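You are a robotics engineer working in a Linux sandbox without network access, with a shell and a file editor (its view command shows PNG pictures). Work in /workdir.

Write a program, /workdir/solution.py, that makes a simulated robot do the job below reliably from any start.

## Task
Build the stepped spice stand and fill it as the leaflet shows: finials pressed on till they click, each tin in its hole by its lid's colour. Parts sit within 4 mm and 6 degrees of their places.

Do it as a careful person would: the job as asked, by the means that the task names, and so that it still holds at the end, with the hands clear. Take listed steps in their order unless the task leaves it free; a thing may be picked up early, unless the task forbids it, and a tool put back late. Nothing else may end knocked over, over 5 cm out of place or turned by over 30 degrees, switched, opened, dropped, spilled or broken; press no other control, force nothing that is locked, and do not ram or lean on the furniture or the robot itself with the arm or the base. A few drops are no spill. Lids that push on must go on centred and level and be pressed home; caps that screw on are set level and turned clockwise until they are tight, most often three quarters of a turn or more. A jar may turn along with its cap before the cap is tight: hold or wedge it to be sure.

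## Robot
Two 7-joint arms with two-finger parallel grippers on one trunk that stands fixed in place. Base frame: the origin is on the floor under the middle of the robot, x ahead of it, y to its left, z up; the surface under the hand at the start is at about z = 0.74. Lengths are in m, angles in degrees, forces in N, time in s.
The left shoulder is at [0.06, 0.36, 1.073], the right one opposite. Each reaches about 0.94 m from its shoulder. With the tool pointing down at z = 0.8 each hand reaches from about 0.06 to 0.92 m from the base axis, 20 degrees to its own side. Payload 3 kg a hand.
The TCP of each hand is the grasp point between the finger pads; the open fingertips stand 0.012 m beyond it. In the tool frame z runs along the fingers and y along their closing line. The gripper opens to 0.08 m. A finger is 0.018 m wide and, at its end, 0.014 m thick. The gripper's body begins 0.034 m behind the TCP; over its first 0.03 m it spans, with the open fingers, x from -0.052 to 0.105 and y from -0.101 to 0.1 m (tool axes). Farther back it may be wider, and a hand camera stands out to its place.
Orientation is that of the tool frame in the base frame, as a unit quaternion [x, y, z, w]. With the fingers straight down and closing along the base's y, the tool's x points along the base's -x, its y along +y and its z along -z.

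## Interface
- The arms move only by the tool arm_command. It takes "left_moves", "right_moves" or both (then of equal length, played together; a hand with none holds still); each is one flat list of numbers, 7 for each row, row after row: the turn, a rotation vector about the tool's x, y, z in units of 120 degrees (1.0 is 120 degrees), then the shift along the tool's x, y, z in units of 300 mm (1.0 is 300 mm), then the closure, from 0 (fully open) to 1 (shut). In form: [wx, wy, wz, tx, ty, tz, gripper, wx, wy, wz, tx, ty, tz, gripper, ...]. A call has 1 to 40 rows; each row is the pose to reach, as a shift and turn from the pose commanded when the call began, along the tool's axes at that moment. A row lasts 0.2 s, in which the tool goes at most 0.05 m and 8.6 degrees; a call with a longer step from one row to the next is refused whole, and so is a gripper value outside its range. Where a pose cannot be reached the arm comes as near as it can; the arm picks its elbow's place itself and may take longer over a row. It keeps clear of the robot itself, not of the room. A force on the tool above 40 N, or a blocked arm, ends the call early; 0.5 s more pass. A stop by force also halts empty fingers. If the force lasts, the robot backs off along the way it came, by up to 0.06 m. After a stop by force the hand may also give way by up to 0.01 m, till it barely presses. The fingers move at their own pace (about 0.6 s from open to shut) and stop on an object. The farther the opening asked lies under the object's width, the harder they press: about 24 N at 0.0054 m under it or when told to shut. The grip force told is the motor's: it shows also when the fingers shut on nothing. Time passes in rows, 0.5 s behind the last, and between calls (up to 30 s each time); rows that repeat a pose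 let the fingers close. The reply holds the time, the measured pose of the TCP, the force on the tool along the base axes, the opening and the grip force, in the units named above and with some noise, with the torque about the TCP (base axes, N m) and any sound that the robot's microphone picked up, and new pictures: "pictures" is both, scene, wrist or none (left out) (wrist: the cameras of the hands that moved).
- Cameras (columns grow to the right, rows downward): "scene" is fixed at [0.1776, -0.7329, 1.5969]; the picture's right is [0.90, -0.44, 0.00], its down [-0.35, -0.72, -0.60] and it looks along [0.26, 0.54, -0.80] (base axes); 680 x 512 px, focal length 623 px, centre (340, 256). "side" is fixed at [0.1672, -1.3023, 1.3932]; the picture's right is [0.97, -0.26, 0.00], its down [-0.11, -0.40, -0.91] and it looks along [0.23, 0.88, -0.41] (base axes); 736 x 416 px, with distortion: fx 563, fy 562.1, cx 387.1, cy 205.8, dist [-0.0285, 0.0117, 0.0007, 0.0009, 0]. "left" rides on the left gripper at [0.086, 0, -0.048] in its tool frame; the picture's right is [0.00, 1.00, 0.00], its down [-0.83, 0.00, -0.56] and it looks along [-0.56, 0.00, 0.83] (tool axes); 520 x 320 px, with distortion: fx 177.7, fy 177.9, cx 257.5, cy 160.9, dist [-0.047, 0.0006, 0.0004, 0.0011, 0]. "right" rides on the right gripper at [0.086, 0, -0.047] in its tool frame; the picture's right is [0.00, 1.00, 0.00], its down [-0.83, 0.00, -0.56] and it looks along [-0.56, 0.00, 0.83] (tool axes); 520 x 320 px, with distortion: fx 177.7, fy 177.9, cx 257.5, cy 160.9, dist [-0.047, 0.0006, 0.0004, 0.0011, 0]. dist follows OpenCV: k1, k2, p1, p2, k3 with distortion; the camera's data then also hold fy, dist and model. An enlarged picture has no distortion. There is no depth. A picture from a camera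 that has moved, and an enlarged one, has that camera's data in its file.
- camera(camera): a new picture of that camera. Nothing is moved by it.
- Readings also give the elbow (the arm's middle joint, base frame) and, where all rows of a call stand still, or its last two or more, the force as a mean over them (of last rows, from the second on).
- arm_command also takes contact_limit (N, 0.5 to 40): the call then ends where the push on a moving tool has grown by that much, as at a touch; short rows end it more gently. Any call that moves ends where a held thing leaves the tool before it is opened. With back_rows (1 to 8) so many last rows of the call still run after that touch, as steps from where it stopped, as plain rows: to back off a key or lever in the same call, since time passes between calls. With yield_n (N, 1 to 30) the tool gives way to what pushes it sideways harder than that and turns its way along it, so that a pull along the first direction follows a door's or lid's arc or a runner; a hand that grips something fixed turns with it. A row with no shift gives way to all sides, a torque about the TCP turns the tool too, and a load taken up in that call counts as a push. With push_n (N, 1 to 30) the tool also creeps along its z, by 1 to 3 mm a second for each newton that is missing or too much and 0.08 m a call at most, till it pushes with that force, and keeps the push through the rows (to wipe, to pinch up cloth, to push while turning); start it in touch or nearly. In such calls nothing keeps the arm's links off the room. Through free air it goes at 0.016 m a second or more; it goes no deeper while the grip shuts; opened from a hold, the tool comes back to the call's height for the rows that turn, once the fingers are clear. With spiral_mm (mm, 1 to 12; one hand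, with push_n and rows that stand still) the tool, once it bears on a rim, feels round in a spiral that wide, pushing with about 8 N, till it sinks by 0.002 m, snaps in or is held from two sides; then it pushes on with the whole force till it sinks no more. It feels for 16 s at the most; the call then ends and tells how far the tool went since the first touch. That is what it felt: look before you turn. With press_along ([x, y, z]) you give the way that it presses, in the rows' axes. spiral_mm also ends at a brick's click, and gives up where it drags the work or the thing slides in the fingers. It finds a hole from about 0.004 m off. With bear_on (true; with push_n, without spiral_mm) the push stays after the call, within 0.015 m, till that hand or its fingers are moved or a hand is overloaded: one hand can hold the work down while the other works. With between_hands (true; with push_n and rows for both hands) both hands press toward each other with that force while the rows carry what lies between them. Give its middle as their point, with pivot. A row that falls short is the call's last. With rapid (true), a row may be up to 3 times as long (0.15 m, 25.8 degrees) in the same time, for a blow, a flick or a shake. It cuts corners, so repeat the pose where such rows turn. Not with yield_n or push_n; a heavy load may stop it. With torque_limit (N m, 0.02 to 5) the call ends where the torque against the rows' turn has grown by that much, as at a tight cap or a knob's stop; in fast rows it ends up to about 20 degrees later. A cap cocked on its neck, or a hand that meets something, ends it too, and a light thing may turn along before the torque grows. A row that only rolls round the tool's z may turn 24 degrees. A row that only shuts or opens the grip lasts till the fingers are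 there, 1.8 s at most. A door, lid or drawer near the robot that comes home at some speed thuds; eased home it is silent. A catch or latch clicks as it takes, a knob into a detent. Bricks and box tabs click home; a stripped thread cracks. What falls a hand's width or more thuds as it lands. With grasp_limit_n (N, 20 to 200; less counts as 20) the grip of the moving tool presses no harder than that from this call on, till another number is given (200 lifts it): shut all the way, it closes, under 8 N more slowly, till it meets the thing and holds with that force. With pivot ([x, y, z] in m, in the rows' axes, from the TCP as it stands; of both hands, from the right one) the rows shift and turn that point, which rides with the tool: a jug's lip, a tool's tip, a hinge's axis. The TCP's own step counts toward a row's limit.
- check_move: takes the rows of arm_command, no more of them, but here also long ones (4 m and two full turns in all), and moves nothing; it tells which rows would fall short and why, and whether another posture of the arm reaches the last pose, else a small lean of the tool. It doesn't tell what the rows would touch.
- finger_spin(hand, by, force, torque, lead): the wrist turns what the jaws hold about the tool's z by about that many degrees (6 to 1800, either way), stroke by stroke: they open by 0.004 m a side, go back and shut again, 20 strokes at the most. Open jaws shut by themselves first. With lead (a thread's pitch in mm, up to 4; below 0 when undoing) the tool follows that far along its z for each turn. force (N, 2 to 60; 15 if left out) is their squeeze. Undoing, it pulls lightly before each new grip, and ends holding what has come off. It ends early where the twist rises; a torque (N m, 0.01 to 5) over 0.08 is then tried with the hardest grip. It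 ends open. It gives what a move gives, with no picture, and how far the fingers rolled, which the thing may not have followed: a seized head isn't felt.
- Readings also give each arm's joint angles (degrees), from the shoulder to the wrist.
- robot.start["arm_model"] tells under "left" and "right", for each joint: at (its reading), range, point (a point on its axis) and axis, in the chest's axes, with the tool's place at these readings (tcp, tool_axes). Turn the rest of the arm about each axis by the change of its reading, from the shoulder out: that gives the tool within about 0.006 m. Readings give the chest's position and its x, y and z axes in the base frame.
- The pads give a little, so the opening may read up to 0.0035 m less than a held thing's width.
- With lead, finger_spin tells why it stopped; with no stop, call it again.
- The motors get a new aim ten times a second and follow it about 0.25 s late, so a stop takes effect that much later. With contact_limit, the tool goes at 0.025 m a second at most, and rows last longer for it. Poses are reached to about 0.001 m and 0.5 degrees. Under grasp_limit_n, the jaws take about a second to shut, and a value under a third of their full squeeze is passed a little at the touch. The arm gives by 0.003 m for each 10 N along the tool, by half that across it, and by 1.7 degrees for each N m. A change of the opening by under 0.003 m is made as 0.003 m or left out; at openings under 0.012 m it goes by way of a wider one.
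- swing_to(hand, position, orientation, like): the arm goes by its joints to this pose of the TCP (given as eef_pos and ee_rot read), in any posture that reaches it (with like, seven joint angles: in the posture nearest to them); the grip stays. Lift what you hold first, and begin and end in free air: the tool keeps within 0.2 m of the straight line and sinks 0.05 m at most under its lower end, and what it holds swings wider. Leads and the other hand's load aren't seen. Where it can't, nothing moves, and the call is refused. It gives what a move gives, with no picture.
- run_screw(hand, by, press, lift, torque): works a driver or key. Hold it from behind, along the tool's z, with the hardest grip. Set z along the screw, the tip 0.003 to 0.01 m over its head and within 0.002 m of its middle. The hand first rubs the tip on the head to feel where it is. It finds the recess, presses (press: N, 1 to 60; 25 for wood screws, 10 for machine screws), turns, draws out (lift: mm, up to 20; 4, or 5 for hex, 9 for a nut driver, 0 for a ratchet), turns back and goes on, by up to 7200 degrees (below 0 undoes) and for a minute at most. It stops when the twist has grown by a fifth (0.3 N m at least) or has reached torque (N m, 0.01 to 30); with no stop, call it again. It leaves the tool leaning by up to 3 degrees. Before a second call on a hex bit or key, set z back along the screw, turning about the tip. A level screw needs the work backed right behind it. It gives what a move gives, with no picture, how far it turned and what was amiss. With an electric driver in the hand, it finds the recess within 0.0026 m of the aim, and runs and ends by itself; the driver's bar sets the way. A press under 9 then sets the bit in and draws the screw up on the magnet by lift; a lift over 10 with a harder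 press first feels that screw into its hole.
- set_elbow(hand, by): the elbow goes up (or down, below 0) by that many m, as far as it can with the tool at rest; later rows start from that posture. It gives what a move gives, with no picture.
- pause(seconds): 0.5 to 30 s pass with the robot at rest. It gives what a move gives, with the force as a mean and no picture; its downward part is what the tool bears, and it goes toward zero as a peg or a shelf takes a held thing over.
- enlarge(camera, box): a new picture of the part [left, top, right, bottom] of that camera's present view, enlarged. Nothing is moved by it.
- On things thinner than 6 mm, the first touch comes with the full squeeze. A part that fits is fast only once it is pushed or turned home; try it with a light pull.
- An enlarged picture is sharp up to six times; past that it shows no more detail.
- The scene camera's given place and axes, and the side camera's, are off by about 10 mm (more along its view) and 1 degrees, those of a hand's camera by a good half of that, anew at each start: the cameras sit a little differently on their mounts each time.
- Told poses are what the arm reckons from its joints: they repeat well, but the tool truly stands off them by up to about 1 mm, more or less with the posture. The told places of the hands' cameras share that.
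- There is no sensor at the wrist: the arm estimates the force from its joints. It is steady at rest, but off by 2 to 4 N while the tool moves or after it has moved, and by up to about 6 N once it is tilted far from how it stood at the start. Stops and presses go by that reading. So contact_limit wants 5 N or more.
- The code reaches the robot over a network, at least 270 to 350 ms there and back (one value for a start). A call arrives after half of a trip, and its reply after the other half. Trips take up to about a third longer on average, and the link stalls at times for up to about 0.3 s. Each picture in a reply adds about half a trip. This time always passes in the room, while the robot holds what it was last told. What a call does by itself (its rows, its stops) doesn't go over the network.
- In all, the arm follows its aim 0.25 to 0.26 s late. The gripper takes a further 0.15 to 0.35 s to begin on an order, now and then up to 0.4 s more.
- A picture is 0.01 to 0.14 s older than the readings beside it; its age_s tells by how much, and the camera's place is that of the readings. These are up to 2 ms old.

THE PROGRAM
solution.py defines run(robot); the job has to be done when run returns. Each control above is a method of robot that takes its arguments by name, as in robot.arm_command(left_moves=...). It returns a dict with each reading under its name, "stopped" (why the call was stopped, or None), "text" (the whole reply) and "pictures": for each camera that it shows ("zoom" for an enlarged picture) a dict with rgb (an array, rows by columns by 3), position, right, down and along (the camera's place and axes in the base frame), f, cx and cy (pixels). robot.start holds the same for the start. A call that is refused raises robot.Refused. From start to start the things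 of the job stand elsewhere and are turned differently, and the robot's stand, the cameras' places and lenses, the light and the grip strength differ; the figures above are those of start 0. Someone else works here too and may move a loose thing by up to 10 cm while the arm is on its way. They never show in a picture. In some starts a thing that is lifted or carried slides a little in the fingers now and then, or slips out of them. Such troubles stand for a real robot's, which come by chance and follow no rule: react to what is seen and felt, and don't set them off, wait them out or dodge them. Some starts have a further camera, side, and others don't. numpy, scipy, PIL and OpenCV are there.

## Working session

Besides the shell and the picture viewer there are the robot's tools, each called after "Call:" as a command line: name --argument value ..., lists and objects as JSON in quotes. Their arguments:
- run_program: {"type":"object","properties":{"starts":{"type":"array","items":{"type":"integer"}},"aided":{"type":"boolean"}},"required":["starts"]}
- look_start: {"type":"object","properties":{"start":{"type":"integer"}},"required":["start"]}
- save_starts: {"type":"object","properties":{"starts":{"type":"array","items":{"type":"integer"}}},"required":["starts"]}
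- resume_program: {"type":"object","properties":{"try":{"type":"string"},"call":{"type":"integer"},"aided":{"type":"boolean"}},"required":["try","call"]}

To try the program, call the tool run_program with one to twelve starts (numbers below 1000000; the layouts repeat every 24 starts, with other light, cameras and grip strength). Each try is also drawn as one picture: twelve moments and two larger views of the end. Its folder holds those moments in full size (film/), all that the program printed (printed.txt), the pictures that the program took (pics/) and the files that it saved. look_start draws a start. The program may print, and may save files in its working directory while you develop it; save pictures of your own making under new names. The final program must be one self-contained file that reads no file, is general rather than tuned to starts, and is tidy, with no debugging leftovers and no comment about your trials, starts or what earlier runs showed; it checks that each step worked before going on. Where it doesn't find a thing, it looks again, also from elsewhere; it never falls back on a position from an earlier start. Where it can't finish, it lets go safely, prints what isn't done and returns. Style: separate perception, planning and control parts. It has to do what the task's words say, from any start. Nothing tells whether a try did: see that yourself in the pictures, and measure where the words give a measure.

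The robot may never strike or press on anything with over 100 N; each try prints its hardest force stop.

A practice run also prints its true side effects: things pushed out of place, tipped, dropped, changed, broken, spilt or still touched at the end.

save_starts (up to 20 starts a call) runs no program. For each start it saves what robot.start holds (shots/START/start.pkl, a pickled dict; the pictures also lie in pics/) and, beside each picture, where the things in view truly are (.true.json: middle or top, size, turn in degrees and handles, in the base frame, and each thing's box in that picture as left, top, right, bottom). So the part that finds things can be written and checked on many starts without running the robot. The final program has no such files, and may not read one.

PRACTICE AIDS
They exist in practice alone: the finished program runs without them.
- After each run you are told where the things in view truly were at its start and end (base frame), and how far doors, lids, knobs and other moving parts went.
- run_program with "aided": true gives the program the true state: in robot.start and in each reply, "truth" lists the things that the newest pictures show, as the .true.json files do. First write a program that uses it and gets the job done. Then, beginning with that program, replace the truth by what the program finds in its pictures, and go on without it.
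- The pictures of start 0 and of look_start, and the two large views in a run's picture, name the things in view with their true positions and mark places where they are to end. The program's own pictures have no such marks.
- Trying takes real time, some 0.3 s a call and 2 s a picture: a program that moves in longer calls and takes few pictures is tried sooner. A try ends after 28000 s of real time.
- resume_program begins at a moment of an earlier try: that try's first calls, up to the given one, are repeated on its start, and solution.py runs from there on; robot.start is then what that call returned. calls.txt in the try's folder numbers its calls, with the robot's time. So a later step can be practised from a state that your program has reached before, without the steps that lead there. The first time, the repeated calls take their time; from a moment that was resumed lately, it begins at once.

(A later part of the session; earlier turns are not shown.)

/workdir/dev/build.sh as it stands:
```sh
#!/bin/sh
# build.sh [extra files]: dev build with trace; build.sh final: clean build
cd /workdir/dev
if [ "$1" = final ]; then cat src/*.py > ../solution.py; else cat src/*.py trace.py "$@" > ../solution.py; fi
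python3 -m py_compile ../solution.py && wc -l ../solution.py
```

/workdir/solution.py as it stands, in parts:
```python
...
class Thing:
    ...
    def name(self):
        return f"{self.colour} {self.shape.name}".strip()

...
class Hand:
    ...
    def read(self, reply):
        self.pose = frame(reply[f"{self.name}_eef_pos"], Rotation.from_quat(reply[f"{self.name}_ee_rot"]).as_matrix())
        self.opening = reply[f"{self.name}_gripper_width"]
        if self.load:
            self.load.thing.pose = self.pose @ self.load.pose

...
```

```bash
cd /workdir/dev; ./build.sh final; cat > lint.py <<'EOF'
import ast,re,collections
src=open('/workdir/solution.py').read();tree=ast.parse(src)
print('long',[i+1 for i,l in enumerate(src.split('\n')) if len(l)>120],'trailing',[i+1 for i,l in enumerate(src.split('\n')) if l!=l.rstrip()])
loads=collections.Counter()
for n in ast.walk(tree):
    if isinstance(n,ast.Name) and isinstance(n.ctx,ast.Load): loads[n.id]+=1
    if isinstance(n,ast.Attribute) and isinstance(n.ctx,ast.Load): loads[n.attr]+=1
for n in ast.walk(tree):
    if isinstance(n,(ast.FunctionDef,ast.ClassDef)) and not loads[n.name] and not n.name.startswith('__'): print('unused def',n.name)
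    if isinstance(n,(ast.Import,ast.ImportFrom)):
        for a in n.names:
            if not loads[a.asname or a.name]: print('unused import',a.name)
    if isinstance(n,ast.Attribute) and isinstance(n.ctx,ast.Store) and not loads[n.attr]: print('unused attr',n.attr)
    if isinstance(n,ast.Name) and isinstance(n.ctx,ast.Store) and not loads[n.id] and n.id!='_': print('unused name',n.id,n.lineno)
    if isinstance(n,ast.FunctionDef):
        L={m.id for m in ast.walk(n) if isinstance(m,ast.Name) and isinstance(m.ctx,ast.Load)}
        S={m.id for m in ast.walk(n) if isinstance(m,ast.Name) and isinstance(m.ctx,ast.Store)}|{a.arg for a in n.args.args+n.args.kwonlyargs}
        if u:=S-L-{'_','self','cls'}: print('unused local',n.name,u)
print(re.findall(r'.*\b(?:trial|debug|TODO|open\(|truth|start \d|run \d|earlier)\b.*',src))
EOF
python3 lint.py; sed -n 1,231p src/30_search.py | sed -n 1,135p
```

```text
2123 ../solution.py
long [] trailing []
['        support, parts = max(trials, key=lambda trial: trial[0])']

# ======================================================================================
# Perception: finding things, their colours and the ground
# ======================================================================================

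# Tints of the things' skins, each with its spread, of the tins' lids, and of the plinth's top.
SKINS = {
    "wood": ((0.27, -0.41, 4.6), (0.2, 0.22, 1.8)),
    "dark wood": ((0.27, -0.19, 4.1), (0.21, 0.2, 0.8)),
    "label": ((0.08, -0.16, 4.9), (0.15, 0.17, 1.2)),
    "mat": ((-0.27, -0.06, 4.3), (0.17, 0.17, 1.2)),
}
LIDS = {
    "black": (0.01, -0.04, 4.15), "blue": (-0.13, 0.37, 4.6), "brown": (0.22, -0.19, 4.5), "green": (-0.44, -0.6, 4.2),
    "orange": (0.56, -0.56, 4.6), "purple": (0.35, 0.37, 4.5), "red": (0.73, -0.09, 4.6), "teal": (-0.75, -0.08, 4.4),
    "white": (0.03, -0.07, 5.15), "yellow": (0.18, -1.15, 4.8),
}
PLINTH_TINT = (0.26, -0.355, 4.85)
CELL, LAYER, WAYS = 2.5 * MM, 6 * MM, 12
FAINT, LIKELY, SURE = 0.4, 0.5, 0.68  # grades of how well the pictures bear a thing out
SNUG = (1, 1, 0.7, 0.5, 0.5, 0.5)  # how freely a part that sits in the stand may move in a fit

# The ways in which a thing may rest, on level ground or propped up, each with the span of headings that differ.
# The usual way comes first.
RESTS = {
    PLINTH: [(frame(), 180)],
    SIDE: [(turn(x=lean), 360) for lean in (0, 90, -90, 108, -108, 75, -75)],
    RISER: [(frame(), 180), (turn(y=14), 360), (turn(y=90), 180), (turn(x=10), 360)],
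    RAIL: [(frame(), 180), (turn(x=16), 360)],
    FINIAL: [(frame(), 0), (turn(x=88), 360), (turn(x=150), 360)],
    TIN: [(frame(), 0)] + [(turn(x=lean), 360) for lean in (90, 68, 45, 22)],
    LEAFLET: [(turn(y=-60), 90)],
}


def likeness(tints, skin):
    middle, spread = SKINS[skin]
    return 1 / (1 + norm((tints - np.float32(middle)) / np.float32(spread)) ** 6)


def tints_on(points, thing, views, others):
    """The tints that the views show at those of a thing's points that they see."""
    tints = [np.empty((0, 3))]
    for view in views:
        if len(seen := points[view.sees(points, thing, others)]):
            tints.append(view.eye.tint(view.sample(view.smooth, view.project(seen)[0])))
    return np.vstack(tints)


def colour_cast(plinth, views):
    """By how much the views show the plinth's top redder and bluer than it is."""
    top = PLINTH.surface[(PLINTH.surface[:, 2] > (PLINTH_TOP - 0.1) * MM) & (abs(PLINTH.surface[:, 1]) < 0.1)]
    tint = np.median(tints_on(transform(plinth.pose, top), plinth, views, []), axis=0)
    return tuple((tint - PLINTH_TINT) * (1, 1, 0))


def tin_tint(tin, views, others, low=67, high=81):
    """The colour of a tin between two heights, at first that of its lid; None if too little of it shows."""
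    points = TIN.surface[(TIN.surface[:, 2] > low * MM) & (TIN.surface[:, 2] < high * MM)]
    tints = tints_on(transform(tin.pose, points), tin, views, others)
    return np.median(tints, axis=0) if len(tints) > 5 else None


def colour_misses(tints, colours):
    """How far each tint (rows) is from each lid's colour (columns), which the light may make paler or deeper."""
    tints, lids = np.reshape(tints, (-1, 1, 3)), np.reshape([LIDS[colour] for colour in colours], (-1, 3))
    return np.min([norm((tints - lids * (depth, depth, 1)) * (1, 1, 0.4)) + 0.3 * abs(depth - 1)
                   for depth in (0.7, 1, 1.3)], axis=0)


def name_colours(tints, colours):
    """A different colour for each tint, the likeliest all in all, and how far each is from its colour."""
    misses = colour_misses(tints, colours)
    rows, columns = linear_sum_assignment(misses ** 2)
    return [colours[k] for k in columns], misses[rows, columns]


def credit(thing, views, others):
    """From 0 to 1, how well the pictures bear a thing out by its edges and by its skin or its lid."""
    support, count = edge_support([thing], views, others)
    tints = tints_on(transform(thing.pose, thing.shape.skin_points), thing, views, others)
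    skin = min(1.0, 2 * (likeness(tints, thing.shape.skin).sum() + 2) / (len(tints) + 2))
    lid = tin_tint(thing, views, others) if thing.colour else None
    if lid is not None and colour_misses(lid, [thing.colour]) < 0.5:
        skin = 1.0
    return support * skin * min(1.0, count / 12)


def overlap(a, b):
    """How deep two things lie in one another."""
    if not a.near(b):
        return 0.0
    gaps = (one.distance(transform(other.pose, other.shape.bulk)).min() for one, other in ((a, b), (b, a)))
    return max(0.0, -min(gaps))


def look_alikes(thing):
    """A thing's pose and those that are easily mistaken for it: end for end, or a finial with its collar raised."""
    poses, lean = [thing.pose], lean_of(thing.pose)
    if thing.shape in (SIDE, PLINTH):
        poses.append(about(thing.middle, turn(z=180)) @ thing.pose)
    elif (thing.shape is FINIAL and lean < 100) or (thing.shape is TIN and lean > 40):
        poses.append(thing.pose @ about(thing.shape.middle, turn(x=180)))
    if thing.shape is FINIAL and abs(lean - 90) < 10:
        poses += [about(thing.middle, turn(*20 * np.cross(UP, pose[:3, 2]))) @ pose for pose in poses]
    return poses


def near_misses(thing):
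    """Where a thing may truly be if its fit has stuck: a rail's by a hole or two, a finial's at an edge nearby."""
    if thing.shape is RAIL:
        return [thing.pose @ shift(y=y * MM) for y in HOLE_YS]
    return [shift(x * MM, y * MM) @ thing.pose for x, y in ((0, 0), (4, 0), (-4, 0), (0, 4), (0, -4))]


@cache
def stencil(shape, rest):
    """A resting thing seen from above: its pose, points on its edges with their bearings, points on its skin."""
    thing = Thing(shape, RESTS[shape][rest][0] @ frame(-shape.creases[0].mean(axis=0)))
    thing.pose = shift(z=-thing.surface[:, 2].min()) @ thing.pose
    eye = np.array([0.001, 0.002, 10.0])
    points, ways = shape.contour(transform(inverse(thing.pose), eye))
    points, ways = transform(thing.pose, points), ways @ thing.pose[:3, :3].T
    gaps = points[None] - points[:, None]
    covered = ((norm(gaps[..., :2]) < 0.7 * shape.step + 0.8 * MM) & (gaps[..., 2] > 4 * MM)).any(axis=1)
    keep = ~covered & ~thing.hides(points, eye, 0.4 * MM) & (abs(ways[:, 2]) < 0.8)
    points, bearings = points[keep], np.degrees(np.arctan2(ways[keep, 1], ways[keep, 0]))
    skin = transform(thing.pose, shape.skin_points)
    skin = skin[~thing.hides(skin + MM * UP, eye, 0.1 * MM) & (thing.distance(skin + MM * UP) > 0.3 * MM)]
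    few = np.random.default_rng(0).permutation(len(points))[:64]
    return thing.pose, points[few], bearings[few], skin[:20]


class TopView:
    """Several views laid over each other on level planes, where whatever lies in a plane comes out sharp."""
```

```bash
cd /workdir/dev; ./build.sh
```

```text
2193 ../solution.py
```

Call:
run_program --starts '[107,108,109,110,111,112,113,114,115,116,117,118]'

```text
start 107: the program ran to its end; ended at 690 s after 375 calls; force stops 0; side effects: none; picture: runs/074_start107/film.png
truly, at the start (base frame, m): rack plinth middle [0.371, -0.063, 0.769], turned -92.0 degrees; stepped side middle [0.352, -0.262, 0.799], turned -92.0 degrees; stepped side middle [0.35, -0.312, 0.799], turned -92.0 degrees; riser block middle [0.458, -0.44, 0.769], turned -178.0 degrees; holed rail middle [0.504, -0.069, 0.756], turned -92.0 degrees; holed rail middle [0.59, -0.073, 0.756], turned -92.0 degrees; basil tin middle [0.531, 0.143, 0.792], turned -107.0 degrees; caraway tin middle [0.398, 0.216, 0.792], turned -90.0 degrees; chilli tin middle [0.466, 0.213, 0.792], turned -73.0 degrees; fennel tin middle [0.599, 0.14, 0.792], turned -107.0 degrees; juniper tin middle [0.301, 0.247, 0.792], turned -120.0 degrees; mace tin middle [0.463, 0.146, 0.792], turned -73.0 degrees; mustard tin middle [0.61, 0.226, 0.792], turned 31.0 degrees; nigella tin middle [0.311, 0.138, 0.792], turned -112.0 degrees; sesame tin middle [0.544, 0.304, 0.758], turned -3.0 degrees; sumac tin middle [0.395, 0.149, 0.792], turned -107.0 degrees
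truly, at the end (base frame, m): rack plinth middle [0.37, -0.063, 0.769], turned -92.0 degrees; stepped side middle [0.377, 0.074, 0.807], turned -92.0 degrees; stepped side middle [0.364, -0.199, 0.807], turned -93.0 degrees; riser block middle [0.402, -0.064, 0.789], turned -92.0 degrees; holed rail middle [0.339, -0.061, 0.806], turned -93.0 degrees; holed rail middle [0.402, -0.064, 0.841], turned -92.0 degrees; basil tin middle [0.406, 0.039, 0.847], turned -140.0 degrees; caraway tin middle [0.403, -0.012, 0.847], turned -123.0 degrees; chilli tin middle [0.4, -0.064, 0.847], turned -76.0 degrees; fennel tin middle [0.399, -0.114, 0.847], turned -125.0 degrees; juniper tin middle [0.397, -0.164, 0.847], turned -153.0 degrees; mace tin middle [0.345, 0.041, 0.812], turned -166.0 degrees; mustard tin middle [0.342, -0.01, 0.812], turned 28.0 degrees; nigella tin middle [0.339, -0.06, 0.812], turned -160.0 degrees; sesame tin middle [0.337, -0.112, 0.812], turned 64.0 degrees; sumac tin middle [0.335, -0.162, 0.812], turned -170.0 degrees
white tin: the white tin slipped out of the fingers
the stand is built and filled
seated 19 t 689.9 cpu 72

start 108: the program ran to its end; ended at 925 s after 490 calls; force stops 0; side effects: none; picture: runs/074_start108/film.png
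truly, at the start (base frame, m): rack plinth middle [0.413, -0.142, 0.769], turned -92.0 degrees; stepped side middle [0.397, -0.342, 0.799], turned -92.0 degrees; stepped side middle [0.395, -0.392, 0.799], turned -92.0 degrees; riser block middle [0.478, -0.474, 0.769], turned -2.0 degrees; holed rail middle [0.546, -0.146, 0.756], turned -92.0 degrees; holed rail middle [0.632, -0.149, 0.756], turned -92.0 degrees; basil tin middle [0.57, 0.066, 0.792], turned -107.0 degrees; caraway tin middle [0.436, 0.137, 0.792], turned -90.0 degrees; chilli tin middle [0.504, 0.135, 0.792], turned -73.0 degrees; fennel tin middle [0.623, 0.033, 0.792], turned 1.0 degrees; juniper tin middle [0.377, 0.194, 0.78], turned -158.0 degrees; mace tin middle [0.504, 0.049, 0.792], turned 96.0 degrees; mustard tin middle [0.649, 0.14, 0.792], turned -179.0 degrees; nigella tin middle [0.366, 0.072, 0.792], turned -90.0 degrees; sesame tin middle [0.572, 0.133, 0.792], turned -73.0 degrees; sumac tin middle [0.434, 0.07, 0.792], turned -107.0 degrees
truly, at the end (base frame, m): rack plinth middle [0.41, -0.143, 0.769], turned -93.0 degrees; stepped side middle [0.403, -0.279, 0.807], turned -93.0 degrees; stepped side middle [0.417, -0.005, 0.807], turned -93.0 degrees; riser block middle [0.441, -0.144, 0.789], turned 87.0 degrees; holed rail middle [0.441, -0.144, 0.841], turned 87.0 degrees; holed rail middle [0.38, -0.14, 0.806], turned -93.0 degrees; basil tin middle [0.447, -0.042, 0.847], turned -47.0 degrees; caraway tin middle [0.444, -0.093, 0.847], turned -152.0 degrees; chilli tin middle [0.441, -0.144, 0.847], turned -121.0 degrees; fennel tin middle [0.439, -0.195, 0.847], turned -4.0 degrees; juniper tin middle [0.436, -0.245, 0.847], turned 155.0 degrees; mace tin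 middle [0.386, -0.037, 0.812], turned -158.0 degrees; mustard tin middle [0.383, -0.089, 0.812], turned -153.0 degrees; nigella tin middle [0.381, -0.139, 0.812], turned -138.0 degrees; sesame tin middle [0.378, -0.19, 0.812], turned -136.0 degrees; sumac tin middle [0.376, -0.242, 0.812], turned -170.0 degrees
right side: the stepped side slipped out of the fingers
green tin: the green tin slipped out of the fingers
green tin: the green tin slipped out of the fingers
green tin: the right hand was stopped: stopped in row 13 (right hand): the arm was blocked (forearm on something outside); the commanded pose is now the measured one
green tin: the green tin slipped out of the fingers
green tin: the right hand was stopped: stopped in row 9 (right hand): the arm was blocked (forearm on something outside); the commanded pose is now the measured one
green tin: the right hand was stopped: stopped in row 14 (right hand): the arm was blocked (forearm on something outside); the commanded pose is now the measured one
green tin: the right hand was stopped: stopped in row 14 (right hand): the arm was blocked (forearm on something outside); the commanded pose is now the measured one
green tin: the right hand was stopped: stopped in row 14 (right hand): the arm was blocked (forearm on something outside); the commanded pose is now the measured one
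the stand is built and filled
seated 19 t 925.0 cpu 90

start 109: the program ran to its end; ended at 647 s after 360 calls; force stops 0; side effects: none; picture: runs/074_start109/film.png
truly, at the start (base frame, m): rack plinth middle [0.416, -0.116, 0.769], turned -90.0 degrees; stepped side middle [0.405, -0.316, 0.799], turned -90.0 degrees; stepped side middle [0.405, -0.366, 0.799], turned -90.0 degrees; riser block middle [0.582, -0.499, 0.769], turned -17.0 degrees; holed rail middle [0.549, -0.117, 0.756], turned -90.0 degrees; holed rail middle [0.635, -0.118, 0.756], turned -90.0 degrees; basil tin middle [0.569, 0.096, 0.792], turned -105.0 degrees; caraway tin middle [0.436, 0.194, 0.792], turned -69.0 degrees; chilli tin middle [0.506, 0.218, 0.78], turned -18.0 degrees; fennel tin middle [0.637, 0.095, 0.792], turned -105.0 degrees; juniper tin middle [0.325, 0.272, 0.758], turned 0.0 degrees; mace tin middle [0.501, 0.096, 0.792], turned -71.0 degrees; mustard tin middle [0.645, 0.191, 0.792], turned -120.0 degrees; nigella tin middle [0.365, 0.097, 0.792], turned -88.0 degrees; sesame tin middle [0.569, 0.163, 0.792], turned -71.0 degrees; sumac tin middle [0.433, 0.097, 0.792], turned -105.0 degrees
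truly, at the end (base frame, m): rack plinth middle [0.417, -0.117, 0.769], turned -90.0 degrees; stepped side middle [0.415, -0.254, 0.807], turned -90.0 degrees; stepped side middle [0.418, 0.02, 0.807], turned -91.0 degrees; riser block middle [0.447, -0.116, 0.789], turned 90.0 degrees; holed rail middle [0.448, -0.117, 0.841], turned 89.0 degrees; holed rail middle [0.386, -0.117, 0.806], turned -90.0 degrees; basil tin middle [0.448, -0.015, 0.847], turned -60.0 degrees; caraway tin middle [0.449, -0.066, 0.847], turned -70.0 degrees; chilli tin middle [0.448, -0.116, 0.847], turned -48.0 degrees; fennel tin middle [0.448, -0.167, 0.847], turned -105.0 degrees; juniper tin middle [0.448, -0.219, 0.847], turned -148.0 degrees; mace tin middle [0.386, -0.015, 0.812], turned -12.0 degrees; mustard tin middle [0.387, -0.065, 0.812], turned 165.0 degrees; nigella tin middle [0.387, -0.116, 0.812], turned -134.0 degrees; sesame tin middle [0.386, -0.168, 0.812], turned -132.0 degrees; sumac tin middle [0.386, -0.218, 0.812], turned -166.0 degrees
the stand is built and filled
seated 19 t 646.4 cpu 78

start 110: the program ran to its end; ended at 3447 s after 1312 calls; force stops 0; side effects: none; picture: runs/074_start110/film.png
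truly, at the start (base frame, m): rack plinth middle [0.535, -0.013, 0.769], turned -89.0 degrees; stepped side middle [0.528, -0.213, 0.799], turned -89.0 degrees; stepped side middle [0.529, -0.263, 0.799], turned -89.0 degrees; riser block middle [0.696, -0.399, 0.769], turned -45.0 degrees; holed rail middle [0.668, -0.011, 0.756], turned -89.0 degrees; holed rail middle [0.754, -0.009, 0.756], turned -89.0 degrees; basil tin middle [0.682, 0.202, 0.792], turned -104.0 degrees; caraway tin middle [0.545, 0.267, 0.792], turned -87.0 degrees; chilli tin middle [0.613, 0.268, 0.792], turned -70.0 degrees; fennel tin middle [0.745, 0.227, 0.792], turned -119.0 degrees; juniper tin middle [0.445, 0.359, 0.758], turned -179.0 degrees; mace tin middle [0.608, 0.189, 0.792], turned -64.0 degrees; mustard tin middle [0.76, 0.379, 0.758], turned -179.0 degrees; nigella tin middle [0.444, 0.178, 0.792], turned 85.0 degrees; sesame tin middle [0.694, 0.298, 0.792], turned 165.0 degrees; sumac tin middle [0.52, 0.188, 0.792], turned -118.0 degrees
truly, at the end (base frame, m): rack plinth middle [0.492, -0.011, 0.769], turned -92.0 degrees; stepped side middle [0.497, 0.126, 0.807], turned -91.0 degrees; stepped side middle [0.488, -0.148, 0.807], turned -91.0 degrees; riser block middle [0.523, -0.012, 0.789], turned 88.0 degrees; holed rail middle [0.462, -0.011, 0.806], turned 88.0 degrees; holed rail middle [0.524, -0.011, 0.841], turned -92.0 degrees; basil tin middle [0.46, -0.063, 0.812], turned 94.0 degrees; caraway tin middle [0.525, 0.041, 0.847], turned -106.0 degrees; chilli tin middle [0.524, -0.011, 0.847], turned -86.0 degrees; fennel tin middle [0.523, -0.062, 0.847], turned -175.0 degrees; juniper tin middle [0.521, -0.113, 0.847], turned -28.0 degrees; mace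 tin middle [0.466, 0.092, 0.812], turned -24.0 degrees; mustard tin middle [0.93, 0.25, 0.758], turned 4.0 degrees; nigella tin middle [0.462, -0.01, 0.812], turned 156.0 degrees; sesame tin middle [0.661, 0.299, 0.792], turned 163.0 degrees; sumac tin middle [0.458, -0.114, 0.812], turned -167.0 degrees
right side: the stepped side slipped out of the fingers
back right finial: the finial slipped out of the fingers
green tin: the green tin slipped out of the fingers
green tin: the right arm fell short
green tin: the right arm fell short
green tin: no way to bring the green tin to its place
green tin: the green tin isn't where it was
green tin: the green tin isn't where it was
green tin: the tin has a white lid
green tin: the green tin isn't where it was
brown tin: the brown tin isn't where it was
red tin: the red tin slipped out of the fingers
teal tin: the teal tin slipped out of the fingers
yellow tin: the yellow tin isn't where it was
yellow tin: the yellow tin slipped out of the fingers
yellow tin: the yellow tin isn't where it was
yellow tin: the right arm fell short
not done: green tin, yellow tin
seated 17 t 3446.9 cpu 1400

start 111: the program ran to its end; ended at 668 s after 361 calls; force stops 0; side effects: none; picture: runs/074_start111/film.png
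truly, at the start (base frame, m): rack plinth middle [0.488, -0.013, 0.769], turned -89.0 degrees; stepped side middle [0.483, -0.213, 0.799], turned -89.0 degrees; stepped side middle [0.484, -0.263, 0.799], turned -89.0 degrees; riser block middle [0.558, -0.382, 0.769], turned 161.0 degrees; holed rail middle [0.621, -0.01, 0.756], turned -89.0 degrees; holed rail middle [0.707, -0.008, 0.756], turned -89.0 degrees; basil tin middle [0.635, 0.203, 0.792], turned -104.0 degrees; caraway tin middle [0.497, 0.267, 0.792], turned -87.0 degrees; chilli tin middle [0.565, 0.269, 0.792], turned -70.0 degrees; fennel tin middle [0.703, 0.205, 0.792], turned -104.0 degrees; juniper tin middle [0.435, 0.288, 0.792], turned 113.0 degrees; mace tin middle [0.567, 0.202, 0.792], turned -70.0 degrees; mustard tin middle [0.696, 0.285, 0.792], turned 168.0 degrees; nigella tin middle [0.403, 0.224, 0.792], turned 29.0 degrees; sesame tin middle [0.626, 0.376, 0.758], turned 3.0 degrees; sumac tin middle [0.499, 0.2, 0.792], turned -104.0 degrees
truly, at the end (base frame, m): rack plinth middle [0.489, -0.012, 0.769], turned -89.0 degrees; stepped side middle [0.487, 0.124, 0.807], turned -89.0 degrees; stepped side middle [0.492, -0.149, 0.807], turned -89.0 degrees; riser block middle [0.521, -0.011, 0.789], turned -89.0 degrees; holed rail middle [0.52, -0.012, 0.841], turned 91.0 degrees; holed rail middle [0.459, -0.013, 0.806], turned -89.0 degrees; basil tin middle [0.519, 0.09, 0.847], turned -133.0 degrees; caraway tin middle [0.519, 0.039, 0.847], turned -116.0 degrees; chilli tin middle [0.52, -0.012, 0.847], turned -99.0 degrees; fennel tin middle [0.522, -0.063, 0.847], turned -148.0 degrees; juniper tin middle [0.522, -0.114, 0.847], turned 84.0 degrees; mace tin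 middle [0.456, 0.089, 0.812], turned -38.0 degrees; mustard tin middle [0.458, 0.038, 0.812], turned 169.0 degrees; nigella tin middle [0.46, -0.013, 0.812], turned -44.0 degrees; sesame tin middle [0.46, -0.064, 0.812], turned -53.0 degrees; sumac tin middle [0.461, -0.114, 0.812], turned -73.0 degrees
the stand is built and filled
seated 19 t 667.9 cpu 70

start 112: the program ran to its end; ended at 1417 s after 650 calls; force stops 0; side effects: none; picture: runs/074_start112/film.png
truly, at the start (base frame, m): rack plinth middle [0.488, -0.144, 0.769], turned -89.0 degrees; stepped side middle [0.481, -0.344, 0.799], turned -89.0 degrees; stepped side middle [0.482, -0.394, 0.799], turned -89.0 degrees; riser block middle [0.534, -0.546, 0.768], turned 141.0 degrees; holed rail middle [0.621, -0.142, 0.756], turned -89.0 degrees; holed rail middle [0.707, -0.14, 0.756], turned -89.0 degrees; basil tin middle [0.635, 0.071, 0.792], turned -104.0 degrees; caraway tin middle [0.458, 0.189, 0.78], turned -91.0 degrees; chilli tin middle [0.531, 0.163, 0.792], turned 1.0 degrees; fennel tin middle [0.725, 0.076, 0.792], turned 172.0 degrees; juniper tin middle [0.43, 0.135, 0.792], turned -87.0 degrees; mace tin middle [0.574, 0.064, 0.792], turned -125.0 degrees; mustard tin middle [0.735, 0.235, 0.758], turned -179.0 degrees; nigella tin middle [0.397, 0.072, 0.792], turned 176.0 degrees; sesame tin middle [0.634, 0.138, 0.792], turned -70.0 degrees; sumac tin middle [0.458, 0.069, 0.792], turned -104.0 degrees
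truly, at the end (base frame, m): rack plinth middle [0.488, -0.144, 0.769], turned -89.0 degrees; stepped side middle [0.485, -0.008, 0.807], turned -89.0 degrees; stepped side middle [0.491, -0.282, 0.807], turned -89.0 degrees; riser block middle [0.519, -0.143, 0.789], turned -89.0 degrees; holed rail middle [0.519, -0.144, 0.841], turned 91.0 degrees; holed rail middle [0.457, -0.145, 0.806], turned -89.0 degrees; basil tin middle [0.517, -0.042, 0.847], turned -117.0 degrees; caraway tin middle [0.454, -0.043, 0.812], turned -45.0 degrees; chilli tin middle [0.519, -0.145, 0.847], turned -12.0 degrees; fennel tin middle [0.52, -0.195, 0.847], turned 143.0 degrees; juniper tin middle [0.522, -0.245, 0.847], turned -116.0 degrees; mace tin middle [0.651, 0.042, 0.792], turned -149.0 degrees; mustard tin middle [0.518, -0.093, 0.847], turned 41.0 degrees; nigella tin middle [0.458, -0.144, 0.812], turned 58.0 degrees; sesame tin middle [0.458, -0.196, 0.812], turned -99.0 degrees; sumac tin middle [0.459, -0.248, 0.812], turned -149.0 degrees
not done: yellow tin
seated 18 t 1416.7 cpu 395

start 113: the program ran to its end; ended at 3453 s after 1297 calls; force stops 0; side effects: none; picture: runs/074_start113/film.png
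truly, at the start (base frame, m): rack plinth middle [0.514, -0.045, 0.769], turned -90.0 degrees; stepped side middle [0.504, -0.245, 0.799], turned -90.0 degrees; stepped side middle [0.504, -0.295, 0.799], turned -90.0 degrees; riser block middle [0.686, -0.415, 0.769], turned 157.0 degrees; holed rail middle [0.647, -0.045, 0.756], turned -90.0 degrees; holed rail middle [0.757, -0.044, 0.756], turned 84.0 degrees; basil tin middle [0.665, 0.168, 0.792], turned -105.0 degrees; caraway tin middle [0.519, 0.268, 0.792], turned 93.0 degrees; chilli tin middle [0.591, 0.256, 0.792], turned -125.0 degrees; fennel tin middle [0.737, 0.207, 0.792], turned -13.0 degrees; juniper tin middle [0.444, 0.255, 0.792], turned -31.0 degrees; mace tin middle [0.597, 0.168, 0.792], turned -71.0 degrees; mustard tin middle [0.762, 0.337, 0.758], turned -180.0 degrees; nigella tin middle [0.461, 0.168, 0.792], turned -88.0 degrees; sesame tin middle [0.705, 0.289, 0.78], turned 165.0 degrees; sumac tin middle [0.529, 0.168, 0.792], turned -105.0 degrees
truly, at the end (base frame, m): rack plinth middle [0.446, -0.042, 0.769], turned -91.0 degrees; stepped side middle [0.449, 0.095, 0.807], turned -91.0 degrees; stepped side middle [0.445, -0.179, 0.807], turned -91.0 degrees; riser block middle [0.477, -0.042, 0.789], turned -91.0 degrees; holed rail middle [0.416, -0.042, 0.806], turned 89.0 degrees; holed rail middle [0.477, -0.043, 0.841], turned 89.0 degrees; basil tin middle [0.762, 0.018, 0.758], turned -27.0 degrees; caraway tin middle [0.416, 0.061, 0.812], turned 121.0 degrees; chilli tin middle [0.476, -0.043, 0.847], turned -157.0 degrees; fennel tin middle [0.476, -0.094, 0.847], turned -45.0 degrees; juniper tin middle [0.475, -0.145, 0.847], turned -77.0 degrees; mace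 tin middle [0.417, -0.041, 0.812], turned -149.0 degrees; mustard tin middle [0.418, 0.008, 0.812], turned -26.0 degrees; nigella tin middle [0.478, 0.007, 0.847], turned 24.0 degrees; sesame tin middle [0.416, -0.092, 0.812], turned 71.0 degrees; sumac tin middle [0.416, -0.144, 0.812], turned -167.0 degrees
left side: the stepped side slipped out of the fingers
right side: the stepped side slipped out of the fingers
green tin: the green tin slipped out of the fingers
green tin: the right arm fell short
green tin: the right arm fell short
green tin: the green tin isn't where it was
green tin: the green tin isn't where it was
brown tin: the brown tin isn't where it was
brown tin: the brown tin isn't where it was
brown tin: the brown tin isn't where it was
brown tin: the brown tin isn't in the fingers as it was
yellow tin: the yellow tin slipped out of the fingers
yellow tin: the yellow tin slipped out of the fingers
black tin: the tin has a purple lid
black tin: the black tin doesn't sit in its place
black tin: not seen in its hole
black tin: the right arm fell short
green tin: the green tin isn't where it was
green tin: the right arm fell short
black tin: the black tin slipped out of the fingers
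not done: green tin, black tin
seated 17 t 3452.9 cpu 1499

start 114: the program ran to its end; ended at 771 s after 410 calls; force stops 0; side effects: none; picture: runs/074_start114/film.png
truly, at the start (base frame, m): rack plinth middle [0.388, -0.078, 0.769], turned -90.0 degrees; stepped side middle [0.378, -0.278, 0.799], turned -90.0 degrees; stepped side middle [0.378, -0.328, 0.799], turned -90.0 degrees; riser block middle [0.535, -0.434, 0.769], turned 15.0 degrees; holed rail middle [0.521, -0.078, 0.756], turned -90.0 degrees; holed rail middle [0.607, -0.078, 0.756], turned -90.0 degrees; basil tin middle [0.539, 0.135, 0.792], turned -105.0 degrees; caraway tin middle [0.403, 0.202, 0.792], turned -88.0 degrees; chilli tin middle [0.471, 0.202, 0.792], turned -71.0 degrees; fennel tin middle [0.607, 0.135, 0.792], turned -105.0 degrees; juniper tin middle [0.324, 0.192, 0.792], turned 138.0 degrees; mace tin middle [0.471, 0.135, 0.792], turned -71.0 degrees; mustard tin middle [0.613, 0.309, 0.758], turned -3.0 degrees; nigella tin middle [0.335, 0.135, 0.792], turned -88.0 degrees; sesame tin middle [0.539, 0.202, 0.792], turned -71.0 degrees; sumac tin middle [0.403, 0.135, 0.792], turned -105.0 degrees
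truly, at the end (base frame, m): rack plinth middle [0.39, -0.078, 0.769], turned -90.0 degrees; stepped side middle [0.39, 0.059, 0.807], turned -90.0 degrees; stepped side middle [0.39, -0.214, 0.807], turned -90.0 degrees; riser block middle [0.421, -0.077, 0.789], turned 90.0 degrees; holed rail middle [0.422, -0.077, 0.841], turned 90.0 degrees; holed rail middle [0.36, -0.077, 0.806], turned -90.0 degrees; basil tin middle [0.423, 0.025, 0.847], turned -160.0 degrees; caraway tin middle [0.422, -0.026, 0.847], turned -133.0 degrees; chilli tin middle [0.422, -0.077, 0.847], turned -131.0 degrees; fennel tin middle [0.422, -0.129, 0.847], turned -105.0 degrees; juniper tin middle [0.422, -0.178, 0.847], turned 107.0 degrees; mace tin middle [0.36, 0.025, 0.812], turned -161.0 degrees; mustard tin middle [0.359, -0.026, 0.812], turned 151.0 degrees; nigella tin middle [0.36, -0.077, 0.812], turned -130.0 degrees; sesame tin middle [0.36, -0.128, 0.812], turned -131.0 degrees; sumac tin middle [0.361, -0.18, 0.812], turned 127.0 degrees
green tin: the green tin slipped out of the fingers
purple tin: the purple tin slipped out of the fingers
purple tin: the purple tin slipped out of the fingers
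the stand is built and filled
seated 19 t 771.1 cpu 88

start 115: the program ran to its end; ended at 767 s after 423 calls; force stops 0; side effects: none; picture: runs/074_start115/film.png
truly, at the start (base frame, m): rack plinth middle [0.458, -0.024, 0.769], turned -90.0 degrees; stepped side middle [0.448, -0.224, 0.799], turned -90.0 degrees; stepped side middle [0.448, -0.274, 0.799], turned -90.0 degrees; riser block middle [0.533, -0.354, 0.769], turned 0.0 degrees; holed rail middle [0.591, -0.024, 0.756], turned -90.0 degrees; holed rail middle [0.677, -0.024, 0.756], turned -90.0 degrees; basil tin middle [0.609, 0.189, 0.792], turned -105.0 degrees; caraway tin middle [0.473, 0.256, 0.792], turned -88.0 degrees; chilli tin middle [0.541, 0.256, 0.792], turned -71.0 degrees; fennel tin middle [0.692, 0.174, 0.792], turned 15.0 degrees; juniper tin middle [0.384, 0.272, 0.792], turned 31.0 degrees; mace tin middle [0.541, 0.189, 0.792], turned -71.0 degrees; mustard tin middle [0.699, 0.278, 0.792], turned 55.0 degrees; nigella tin middle [0.377, 0.184, 0.792], turned 16.0 degrees; sesame tin middle [0.635, 0.364, 0.758], turned 2.0 degrees; sumac tin middle [0.473, 0.189, 0.792], turned -105.0 degrees
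truly, at the end (base frame, m): rack plinth middle [0.459, -0.024, 0.769], turned -90.0 degrees; stepped side middle [0.459, 0.113, 0.807], turned -90.0 degrees; stepped side middle [0.46, -0.161, 0.807], turned -90.0 degrees; riser block middle [0.49, -0.024, 0.789], turned 90.0 degrees; holed rail middle [0.429, -0.024, 0.806], turned 90.0 degrees; holed rail middle [0.491, -0.024, 0.841], turned -90.0 degrees; basil tin middle [0.491, 0.079, 0.847], turned -135.0 degrees; caraway tin middle [0.491, 0.027, 0.847], turned -31.0 degrees; chilli tin middle [0.491, -0.024, 0.847], turned -101.0 degrees; fennel tin middle [0.491, -0.075, 0.847], turned -14.0 degrees; juniper tin middle [0.492, -0.126, 0.847], turned -14.0 degrees; mace tin middle [0.429, 0.078, 0.812], turned -41.0 degrees; mustard tin middle [0.429, 0.027, 0.812], turned 55.0 degrees; nigella tin middle [0.429, -0.024, 0.812], turned -39.0 degrees; sesame tin middle [0.43, -0.075, 0.812], turned 113.0 degrees; sumac tin middle [0.429, -0.125, 0.812], turned -90.0 degrees
back rail: the holed rail slipped out of the fingers
front left finial: the finial isn't where it was
brown tin: the brown tin slipped out of the fingers
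white tin: the white tin slipped out of the fingers
the stand is built and filled
seated 19 t 766.4 cpu 97

start 116: the program ran to its end; ended at 1631 s after 653 calls; force stops 0; side effects: sr juniper on the floor; picture: runs/074_start116/film.png
truly, at the start (base frame, m): rack plinth middle [0.49, -0.009, 0.769], turned -89.0 degrees; stepped side middle [0.482, -0.21, 0.799], turned -89.0 degrees; stepped side middle [0.482, -0.26, 0.799], turned -89.0 degrees; riser block middle [0.577, -0.402, 0.769], turned -40.0 degrees; holed rail middle [0.623, -0.008, 0.756], turned -89.0 degrees; holed rail middle [0.709, -0.007, 0.756], turned -89.0 degrees; basil tin middle [0.639, 0.205, 0.792], turned -104.0 degrees; caraway tin middle [0.486, 0.288, 0.792], turned 89.0 degrees; chilli tin middle [0.543, 0.271, 0.792], turned 82.0 degrees; fennel tin middle [0.707, 0.206, 0.792], turned -104.0 degrees; juniper tin middle [0.416, 0.357, 0.758], turned -1.0 degrees; mace tin middle [0.571, 0.204, 0.792], turned -70.0 degrees; mustard tin middle [0.706, 0.273, 0.792], turned -104.0 degrees; nigella tin middle [0.419, 0.225, 0.792], turned -117.0 degrees; sesame tin middle [0.647, 0.263, 0.792], turned 12.0 degrees; sumac tin middle [0.496, 0.219, 0.792], turned -87.0 degrees
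truly, at the end (base frame, m): rack plinth middle [0.489, -0.009, 0.769], turned -89.0 degrees; stepped side middle [0.488, 0.129, 0.807], turned -89.0 degrees; stepped side middle [0.492, -0.146, 0.807], turned -89.0 degrees; riser block middle [0.52, -0.008, 0.789], turned 91.0 degrees; holed rail middle [0.459, -0.009, 0.806], turned 91.0 degrees; holed rail middle [0.521, -0.008, 0.841], turned -89.0 degrees; basil tin middle [0.519, 0.094, 0.847], turned -43.0 degrees; caraway tin middle [0.519, 0.043, 0.847], turned 60.0 degrees; chilli tin middle [0.521, -0.008, 0.847], turned 65.0 degrees; fennel tin middle [0.522, -0.059, 0.847], turned -133.0 degrees; juniper tin middle [0.125, 0.539, 0.018], turned 76.0 degrees; mace tin middle [0.457, 0.093, 0.812], turned -38.0 degrees; mustard tin middle [0.457, 0.041, 0.812], turned -103.0 degrees; nigella tin middle [0.459, -0.008, 0.812], turned 169.0 degrees; sesame tin middle [0.459, -0.06, 0.812], turned -62.0 degrees; sumac tin middle [0.46, -0.11, 0.812], turned -116.0 degrees
red tin: the red tin slipped out of the fingers
blue tin: the blue tin slipped out of the fingers
not done: blue tin
seated 18 t 1630.4 cpu 639

start 117: the program ran to its end; ended at 674 s after 360 calls; force stops 0; side effects: none; picture: runs/074_start117/film.png
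truly, at the start (base frame, m): rack plinth middle [0.483, -0.01, 0.769], turned -93.0 degrees; stepped side middle [0.463, -0.21, 0.799], turned -93.0 degrees; stepped side middle [0.461, -0.26, 0.799], turned -93.0 degrees; riser block middle [0.575, -0.37, 0.769], turned -13.0 degrees; holed rail middle [0.616, -0.017, 0.756], turned -93.0 degrees; holed rail middle [0.72, 0.002, 0.756], turned 94.0 degrees; basil tin middle [0.644, 0.195, 0.792], turned -108.0 degrees; caraway tin middle [0.511, 0.269, 0.792], turned -91.0 degrees; chilli tin middle [0.577, 0.374, 0.758], turned 175.0 degrees; fennel tin middle [0.712, 0.192, 0.792], turned -108.0 degrees; juniper tin middle [0.458, 0.286, 0.792], turned -165.0 degrees; mace tin middle [0.576, 0.199, 0.792], turned -74.0 degrees; mustard tin middle [0.737, 0.27, 0.792], turned 97.0 degrees; nigella tin middle [0.44, 0.205, 0.792], turned -91.0 degrees; sesame tin middle [0.676, 0.26, 0.792], turned 127.0 degrees; sumac tin middle [0.508, 0.202, 0.792], turned -108.0 degrees
truly, at the end (base frame, m): rack plinth middle [0.484, -0.01, 0.769], turned -93.0 degrees; stepped side middle [0.49, 0.127, 0.807], turned -92.0 degrees; stepped side middle [0.478, -0.147, 0.807], turned -93.0 degrees; riser block middle [0.514, -0.011, 0.789], turned 88.0 degrees; holed rail middle [0.453, -0.008, 0.806], turned 87.0 degrees; holed rail middle [0.516, -0.011, 0.841], turned 87.0 degrees; basil tin middle [0.52, 0.092, 0.847], turned -125.0 degrees; caraway tin middle [0.519, 0.041, 0.847], turned -108.0 degrees; chilli tin middle [0.516, -0.011, 0.847], turned 19.0 degrees; fennel tin middle [0.514, -0.062, 0.847], turned -140.0 degrees; juniper tin middle [0.511, -0.113, 0.847], turned 148.0 degrees; mace tin middle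 [0.458, 0.093, 0.812], turned -46.0 degrees; mustard tin middle [0.455, 0.042, 0.812], turned 94.0 degrees; nigella tin middle [0.453, -0.009, 0.812], turned -78.0 degrees; sesame tin middle [0.451, -0.059, 0.812], turned 49.0 degrees; sumac tin middle [0.448, -0.11, 0.812], turned -95.0 degrees
the stand is built and filled
seated 19 t 673.3 cpu 60

start 118: the program ran to its end; ended at 747 s after 390 calls; force stops 0; side effects: none; picture: runs/074_start118/film.png
truly, at the start (base frame, m): rack plinth middle [0.364, -0.095, 0.769], turned -90.0 degrees; stepped side middle [0.354, -0.295, 0.799], turned -90.0 degrees; stepped side middle [0.354, -0.345, 0.799], turned -90.0 degrees; riser block middle [0.494, -0.494, 0.768], turned 158.0 degrees; holed rail middle [0.497, -0.095, 0.756], turned -90.0 degrees; holed rail middle [0.583, -0.095, 0.756], turned -90.0 degrees; basil tin middle [0.515, 0.118, 0.792], turned -105.0 degrees; caraway tin middle [0.379, 0.185, 0.792], turned -88.0 degrees; chilli tin middle [0.457, 0.211, 0.792], turned -92.0 degrees; fennel tin middle [0.596, 0.134, 0.792], turned -38.0 degrees; juniper tin middle [0.32, 0.217, 0.792], turned 120.0 degrees; mace tin middle [0.447, 0.118, 0.792], turned -71.0 degrees; mustard tin middle [0.585, 0.213, 0.792], turned 73.0 degrees; nigella tin middle [0.281, 0.109, 0.792], turned -72.0 degrees; sesame tin middle [0.523, 0.24, 0.78], turned -125.0 degrees; sumac tin middle [0.379, 0.118, 0.792], turned -105.0 degrees
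truly, at the end (base frame, m): rack plinth middle [0.364, -0.094, 0.769], turned -90.0 degrees; stepped side middle [0.365, 0.043, 0.807], turned -90.0 degrees; stepped side middle [0.365, -0.231, 0.807], turned -90.0 degrees; riser block middle [0.396, -0.094, 0.789], turned -90.0 degrees; holed rail middle [0.397, -0.094, 0.841], turned 90.0 degrees; holed rail middle [0.335, -0.093, 0.806], turned -90.0 degrees; basil tin middle [0.397, 0.009, 0.847], turned -60.0 degrees; caraway tin middle [0.397, -0.042, 0.847], turned -103.0 degrees; chilli tin middle [0.398, -0.093, 0.847], turned 15.0 degrees; fennel tin middle [0.397, -0.144, 0.847], turned -52.0 degrees; juniper tin middle [0.398, -0.195, 0.847], turned 90.0 degrees; mace tin middle [0.334, 0.008, 0.812], turned -161.0 degrees; mustard tin middle [0.335, -0.042, 0.812], turned 89.0 degrees; nigella tin middle [0.334, -0.093, 0.812], turned -104.0 degrees; sesame tin middle [0.334, -0.144, 0.812], turned 158.0 degrees; sumac tin middle [0.334, -0.194, 0.812], turned -146.0 degrees
red tin: the red tin slipped out of the fingers
white tin: the white tin slipped out of the fingers
the stand is built and filled
seated 19 t 747.1 cpu 74
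```

```bash
cd /workdir; grep -v "    arm" runs/074_start112/trace.txt | grep "SURVEY\|tin" | grep -v "sight\|INSERTED\|SEATED\|FELT" | cut -c1-190 | head -40; cd dev; python3 show.py 074_start112 15r 16r 17r 18r
```

```text
  66.5 c38 SURVEY {'tin': 1} [-3.55 -1.24 16.97 -0.12 -0.01  0.96 -0.02 -0.02] [ 6.07  2.09  3.55  0.02  0.28  0.03  0.02 -0.01] cpu 29
 100.8 c44 INSPECT [0.54 0.16] gone [] new [] missing {'tin': 1} #20
 109.2 c50 INSPECT [0.46 0.14] gone [] new [] missing {'tin': 1} #23
 117.6 c56 INSPECT [0.71 0.14] gone [] new [] missing {'tin': 1} #26
 126.0 c62 INSPECT [0.46 0.36] gone [] new [] missing {'tin': 1} #29
 146.7 c68 INSPECT [0.71 0.36] gone [] new [] missing {'tin': 1} #32
 175.7 c75 INSPECT [ 0.46 -0.12] gone [] new [] missing {'tin': 1} #35
 183.6 c81 INSPECT [ 0.71 -0.12] gone [] new [] missing {'tin': 1} #38
 193.0 c87 INSPECT [ 0.46 -0.38] gone [] new [] missing {'tin': 1} #41
 211.3 c93 INSPECT [ 0.71 -0.38] gone [] new [] missing {'tin': 1} #44
 236.4 c99 INSPECT [ 0.46 -0.64] gone [] new [] missing {'tin': 1} #47
 255.7 c105 INSPECT [ 0.71 -0.64] gone [] new [] missing {'tin': 1} #50
 504.0 c256 TAKE green tin right 1.2 [ 0.  0. 64.] at [634.74  70.8  791.42] lean 0 89 76
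 513.7 c260 TOOK green tin moved [ 0.98  0.02 -0.53 -0.21  0.35 -0.41] cr 0.78 [-0.41 -0.56  4.07] #102
 536.3 c271 TAKE brown tin left 4.3 [-6.5  0.  40. ] at [735.37 220.88 756.49] lean 90 -89 -89
 546.0 c275 TOOK brown tin moved [-0.04  1.15 -1.02  0.14  0.04  0.  ] cr 0.56 [-0.16 -0.05  4.49] #106
 561.7 c283 TAKE brown tin right 7.2 [-9.  0. 65.] at [679.95   7.05 769.77] lean 90 -89 106
 572.7 c287 TOOK brown tin moved [ 0.18  0.48  1.37  0.   -0.24  0.  ] cr 0.52 [-0.24 -0.06  4.03] #107
 586.9 c295 TAKE brown tin right 1.6 [ 0.  0. 64.] at [662.92  44.67 804.97] lean 0 76 76
 595.8 c299 TOOK brown tin moved [ 0.03 -0.34  0.16  0.25 -0.09  0.4 ] cr 0.63 [ 0.03 -0.09  4.72] #108
 610.6 c309 TAKE red tin right 1.6 [ 0.  0. 64.] at [531.3  162.48 791.37] lean 0 89 76
 619.8 c313 TOOK red tin moved [ 0.86 -0.69 -0.3  -0.29  0.41 -0.31] cr 0.78 [ 0.95 -0.13  4.27] #112
 640.2 c324 TAKE teal tin left 2.7 [ 0.  0. 64.] at [724.87  75.59 791.23] lean 0 -60 -89
 650.2 c328 TOOK teal tin moved [ 0.16  0.16 -0.38  0.18  0.41 -0.  ] cr 0.81 [-0.62 -0.09  4.25] #116
 667.5 c339 TAKE blue tin left 2.3 [ 0.  0. 64.] at [429.59 134.65 791.8 ] lean 0 -75 -104
 677.8 c343 TOOK blue tin moved [ 0.34 -0.11 -0.8  -0.17 -0.08  0.05] cr 0.81 [-0.14  0.4   4.34] #120
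 695.5 c354 TAKE orange tin left 3.1 [ 0.  0. 77.] at [457.61 188.67 779.49] lean 0 -75 -29
 707.3 c358 TOOK orange tin moved [ 0.55  0.23 -0.66  0.33  0.11 -0.12] cr 0.87 [ 0.26 -0.2   4.18] #124
 735.1 c373 INSPECT [ 0.49 -0.14] gone [] new [] missing {'tin': 1} #128
 744.6 c379 INSPECT [ 0.46 -0.13] gone [] new [] missing {'tin': 1} #131
 754.6 c385 INSPECT [ 0.71 -0.13] gone [] new [] missing {'tin': 1} #134
 764.9 c391 INSPECT [ 0.46 -0.39] gone [] new [] missing {'tin': 1} #137
 792.1 c398 INSPECT [0.46 0.13] gone [] new [] missing {'tin': 1} #140
 804.0 c405 INSPECT [ 0.71 -0.39] gone [] new [] missing {'tin': 1} #143
 831.5 c412 INSPECT [0.71 0.13] gone [] new [] missing {'tin': 1} #146
 839.9 c418 INSPECT [0.46 0.35] gone [] new [] missing {'tin': 1} #149
 857.5 c425 INSPECT [ 0.46 -0.65] gone [] new [] missing {'tin': 1} #152
 873.8 c432 INSPECT [0.71 0.35] gone [] new [] missing {'tin': 1} #155
 894.0 c439 INSPECT [ 0.71 -0.65] gone [] new [] missing {'tin': 1} #158
 894.0 c441 TAKE black tin right 3.2 [ 0.  0. 77.] at [396.9   71.73 792.03] lean 0 120 1
```

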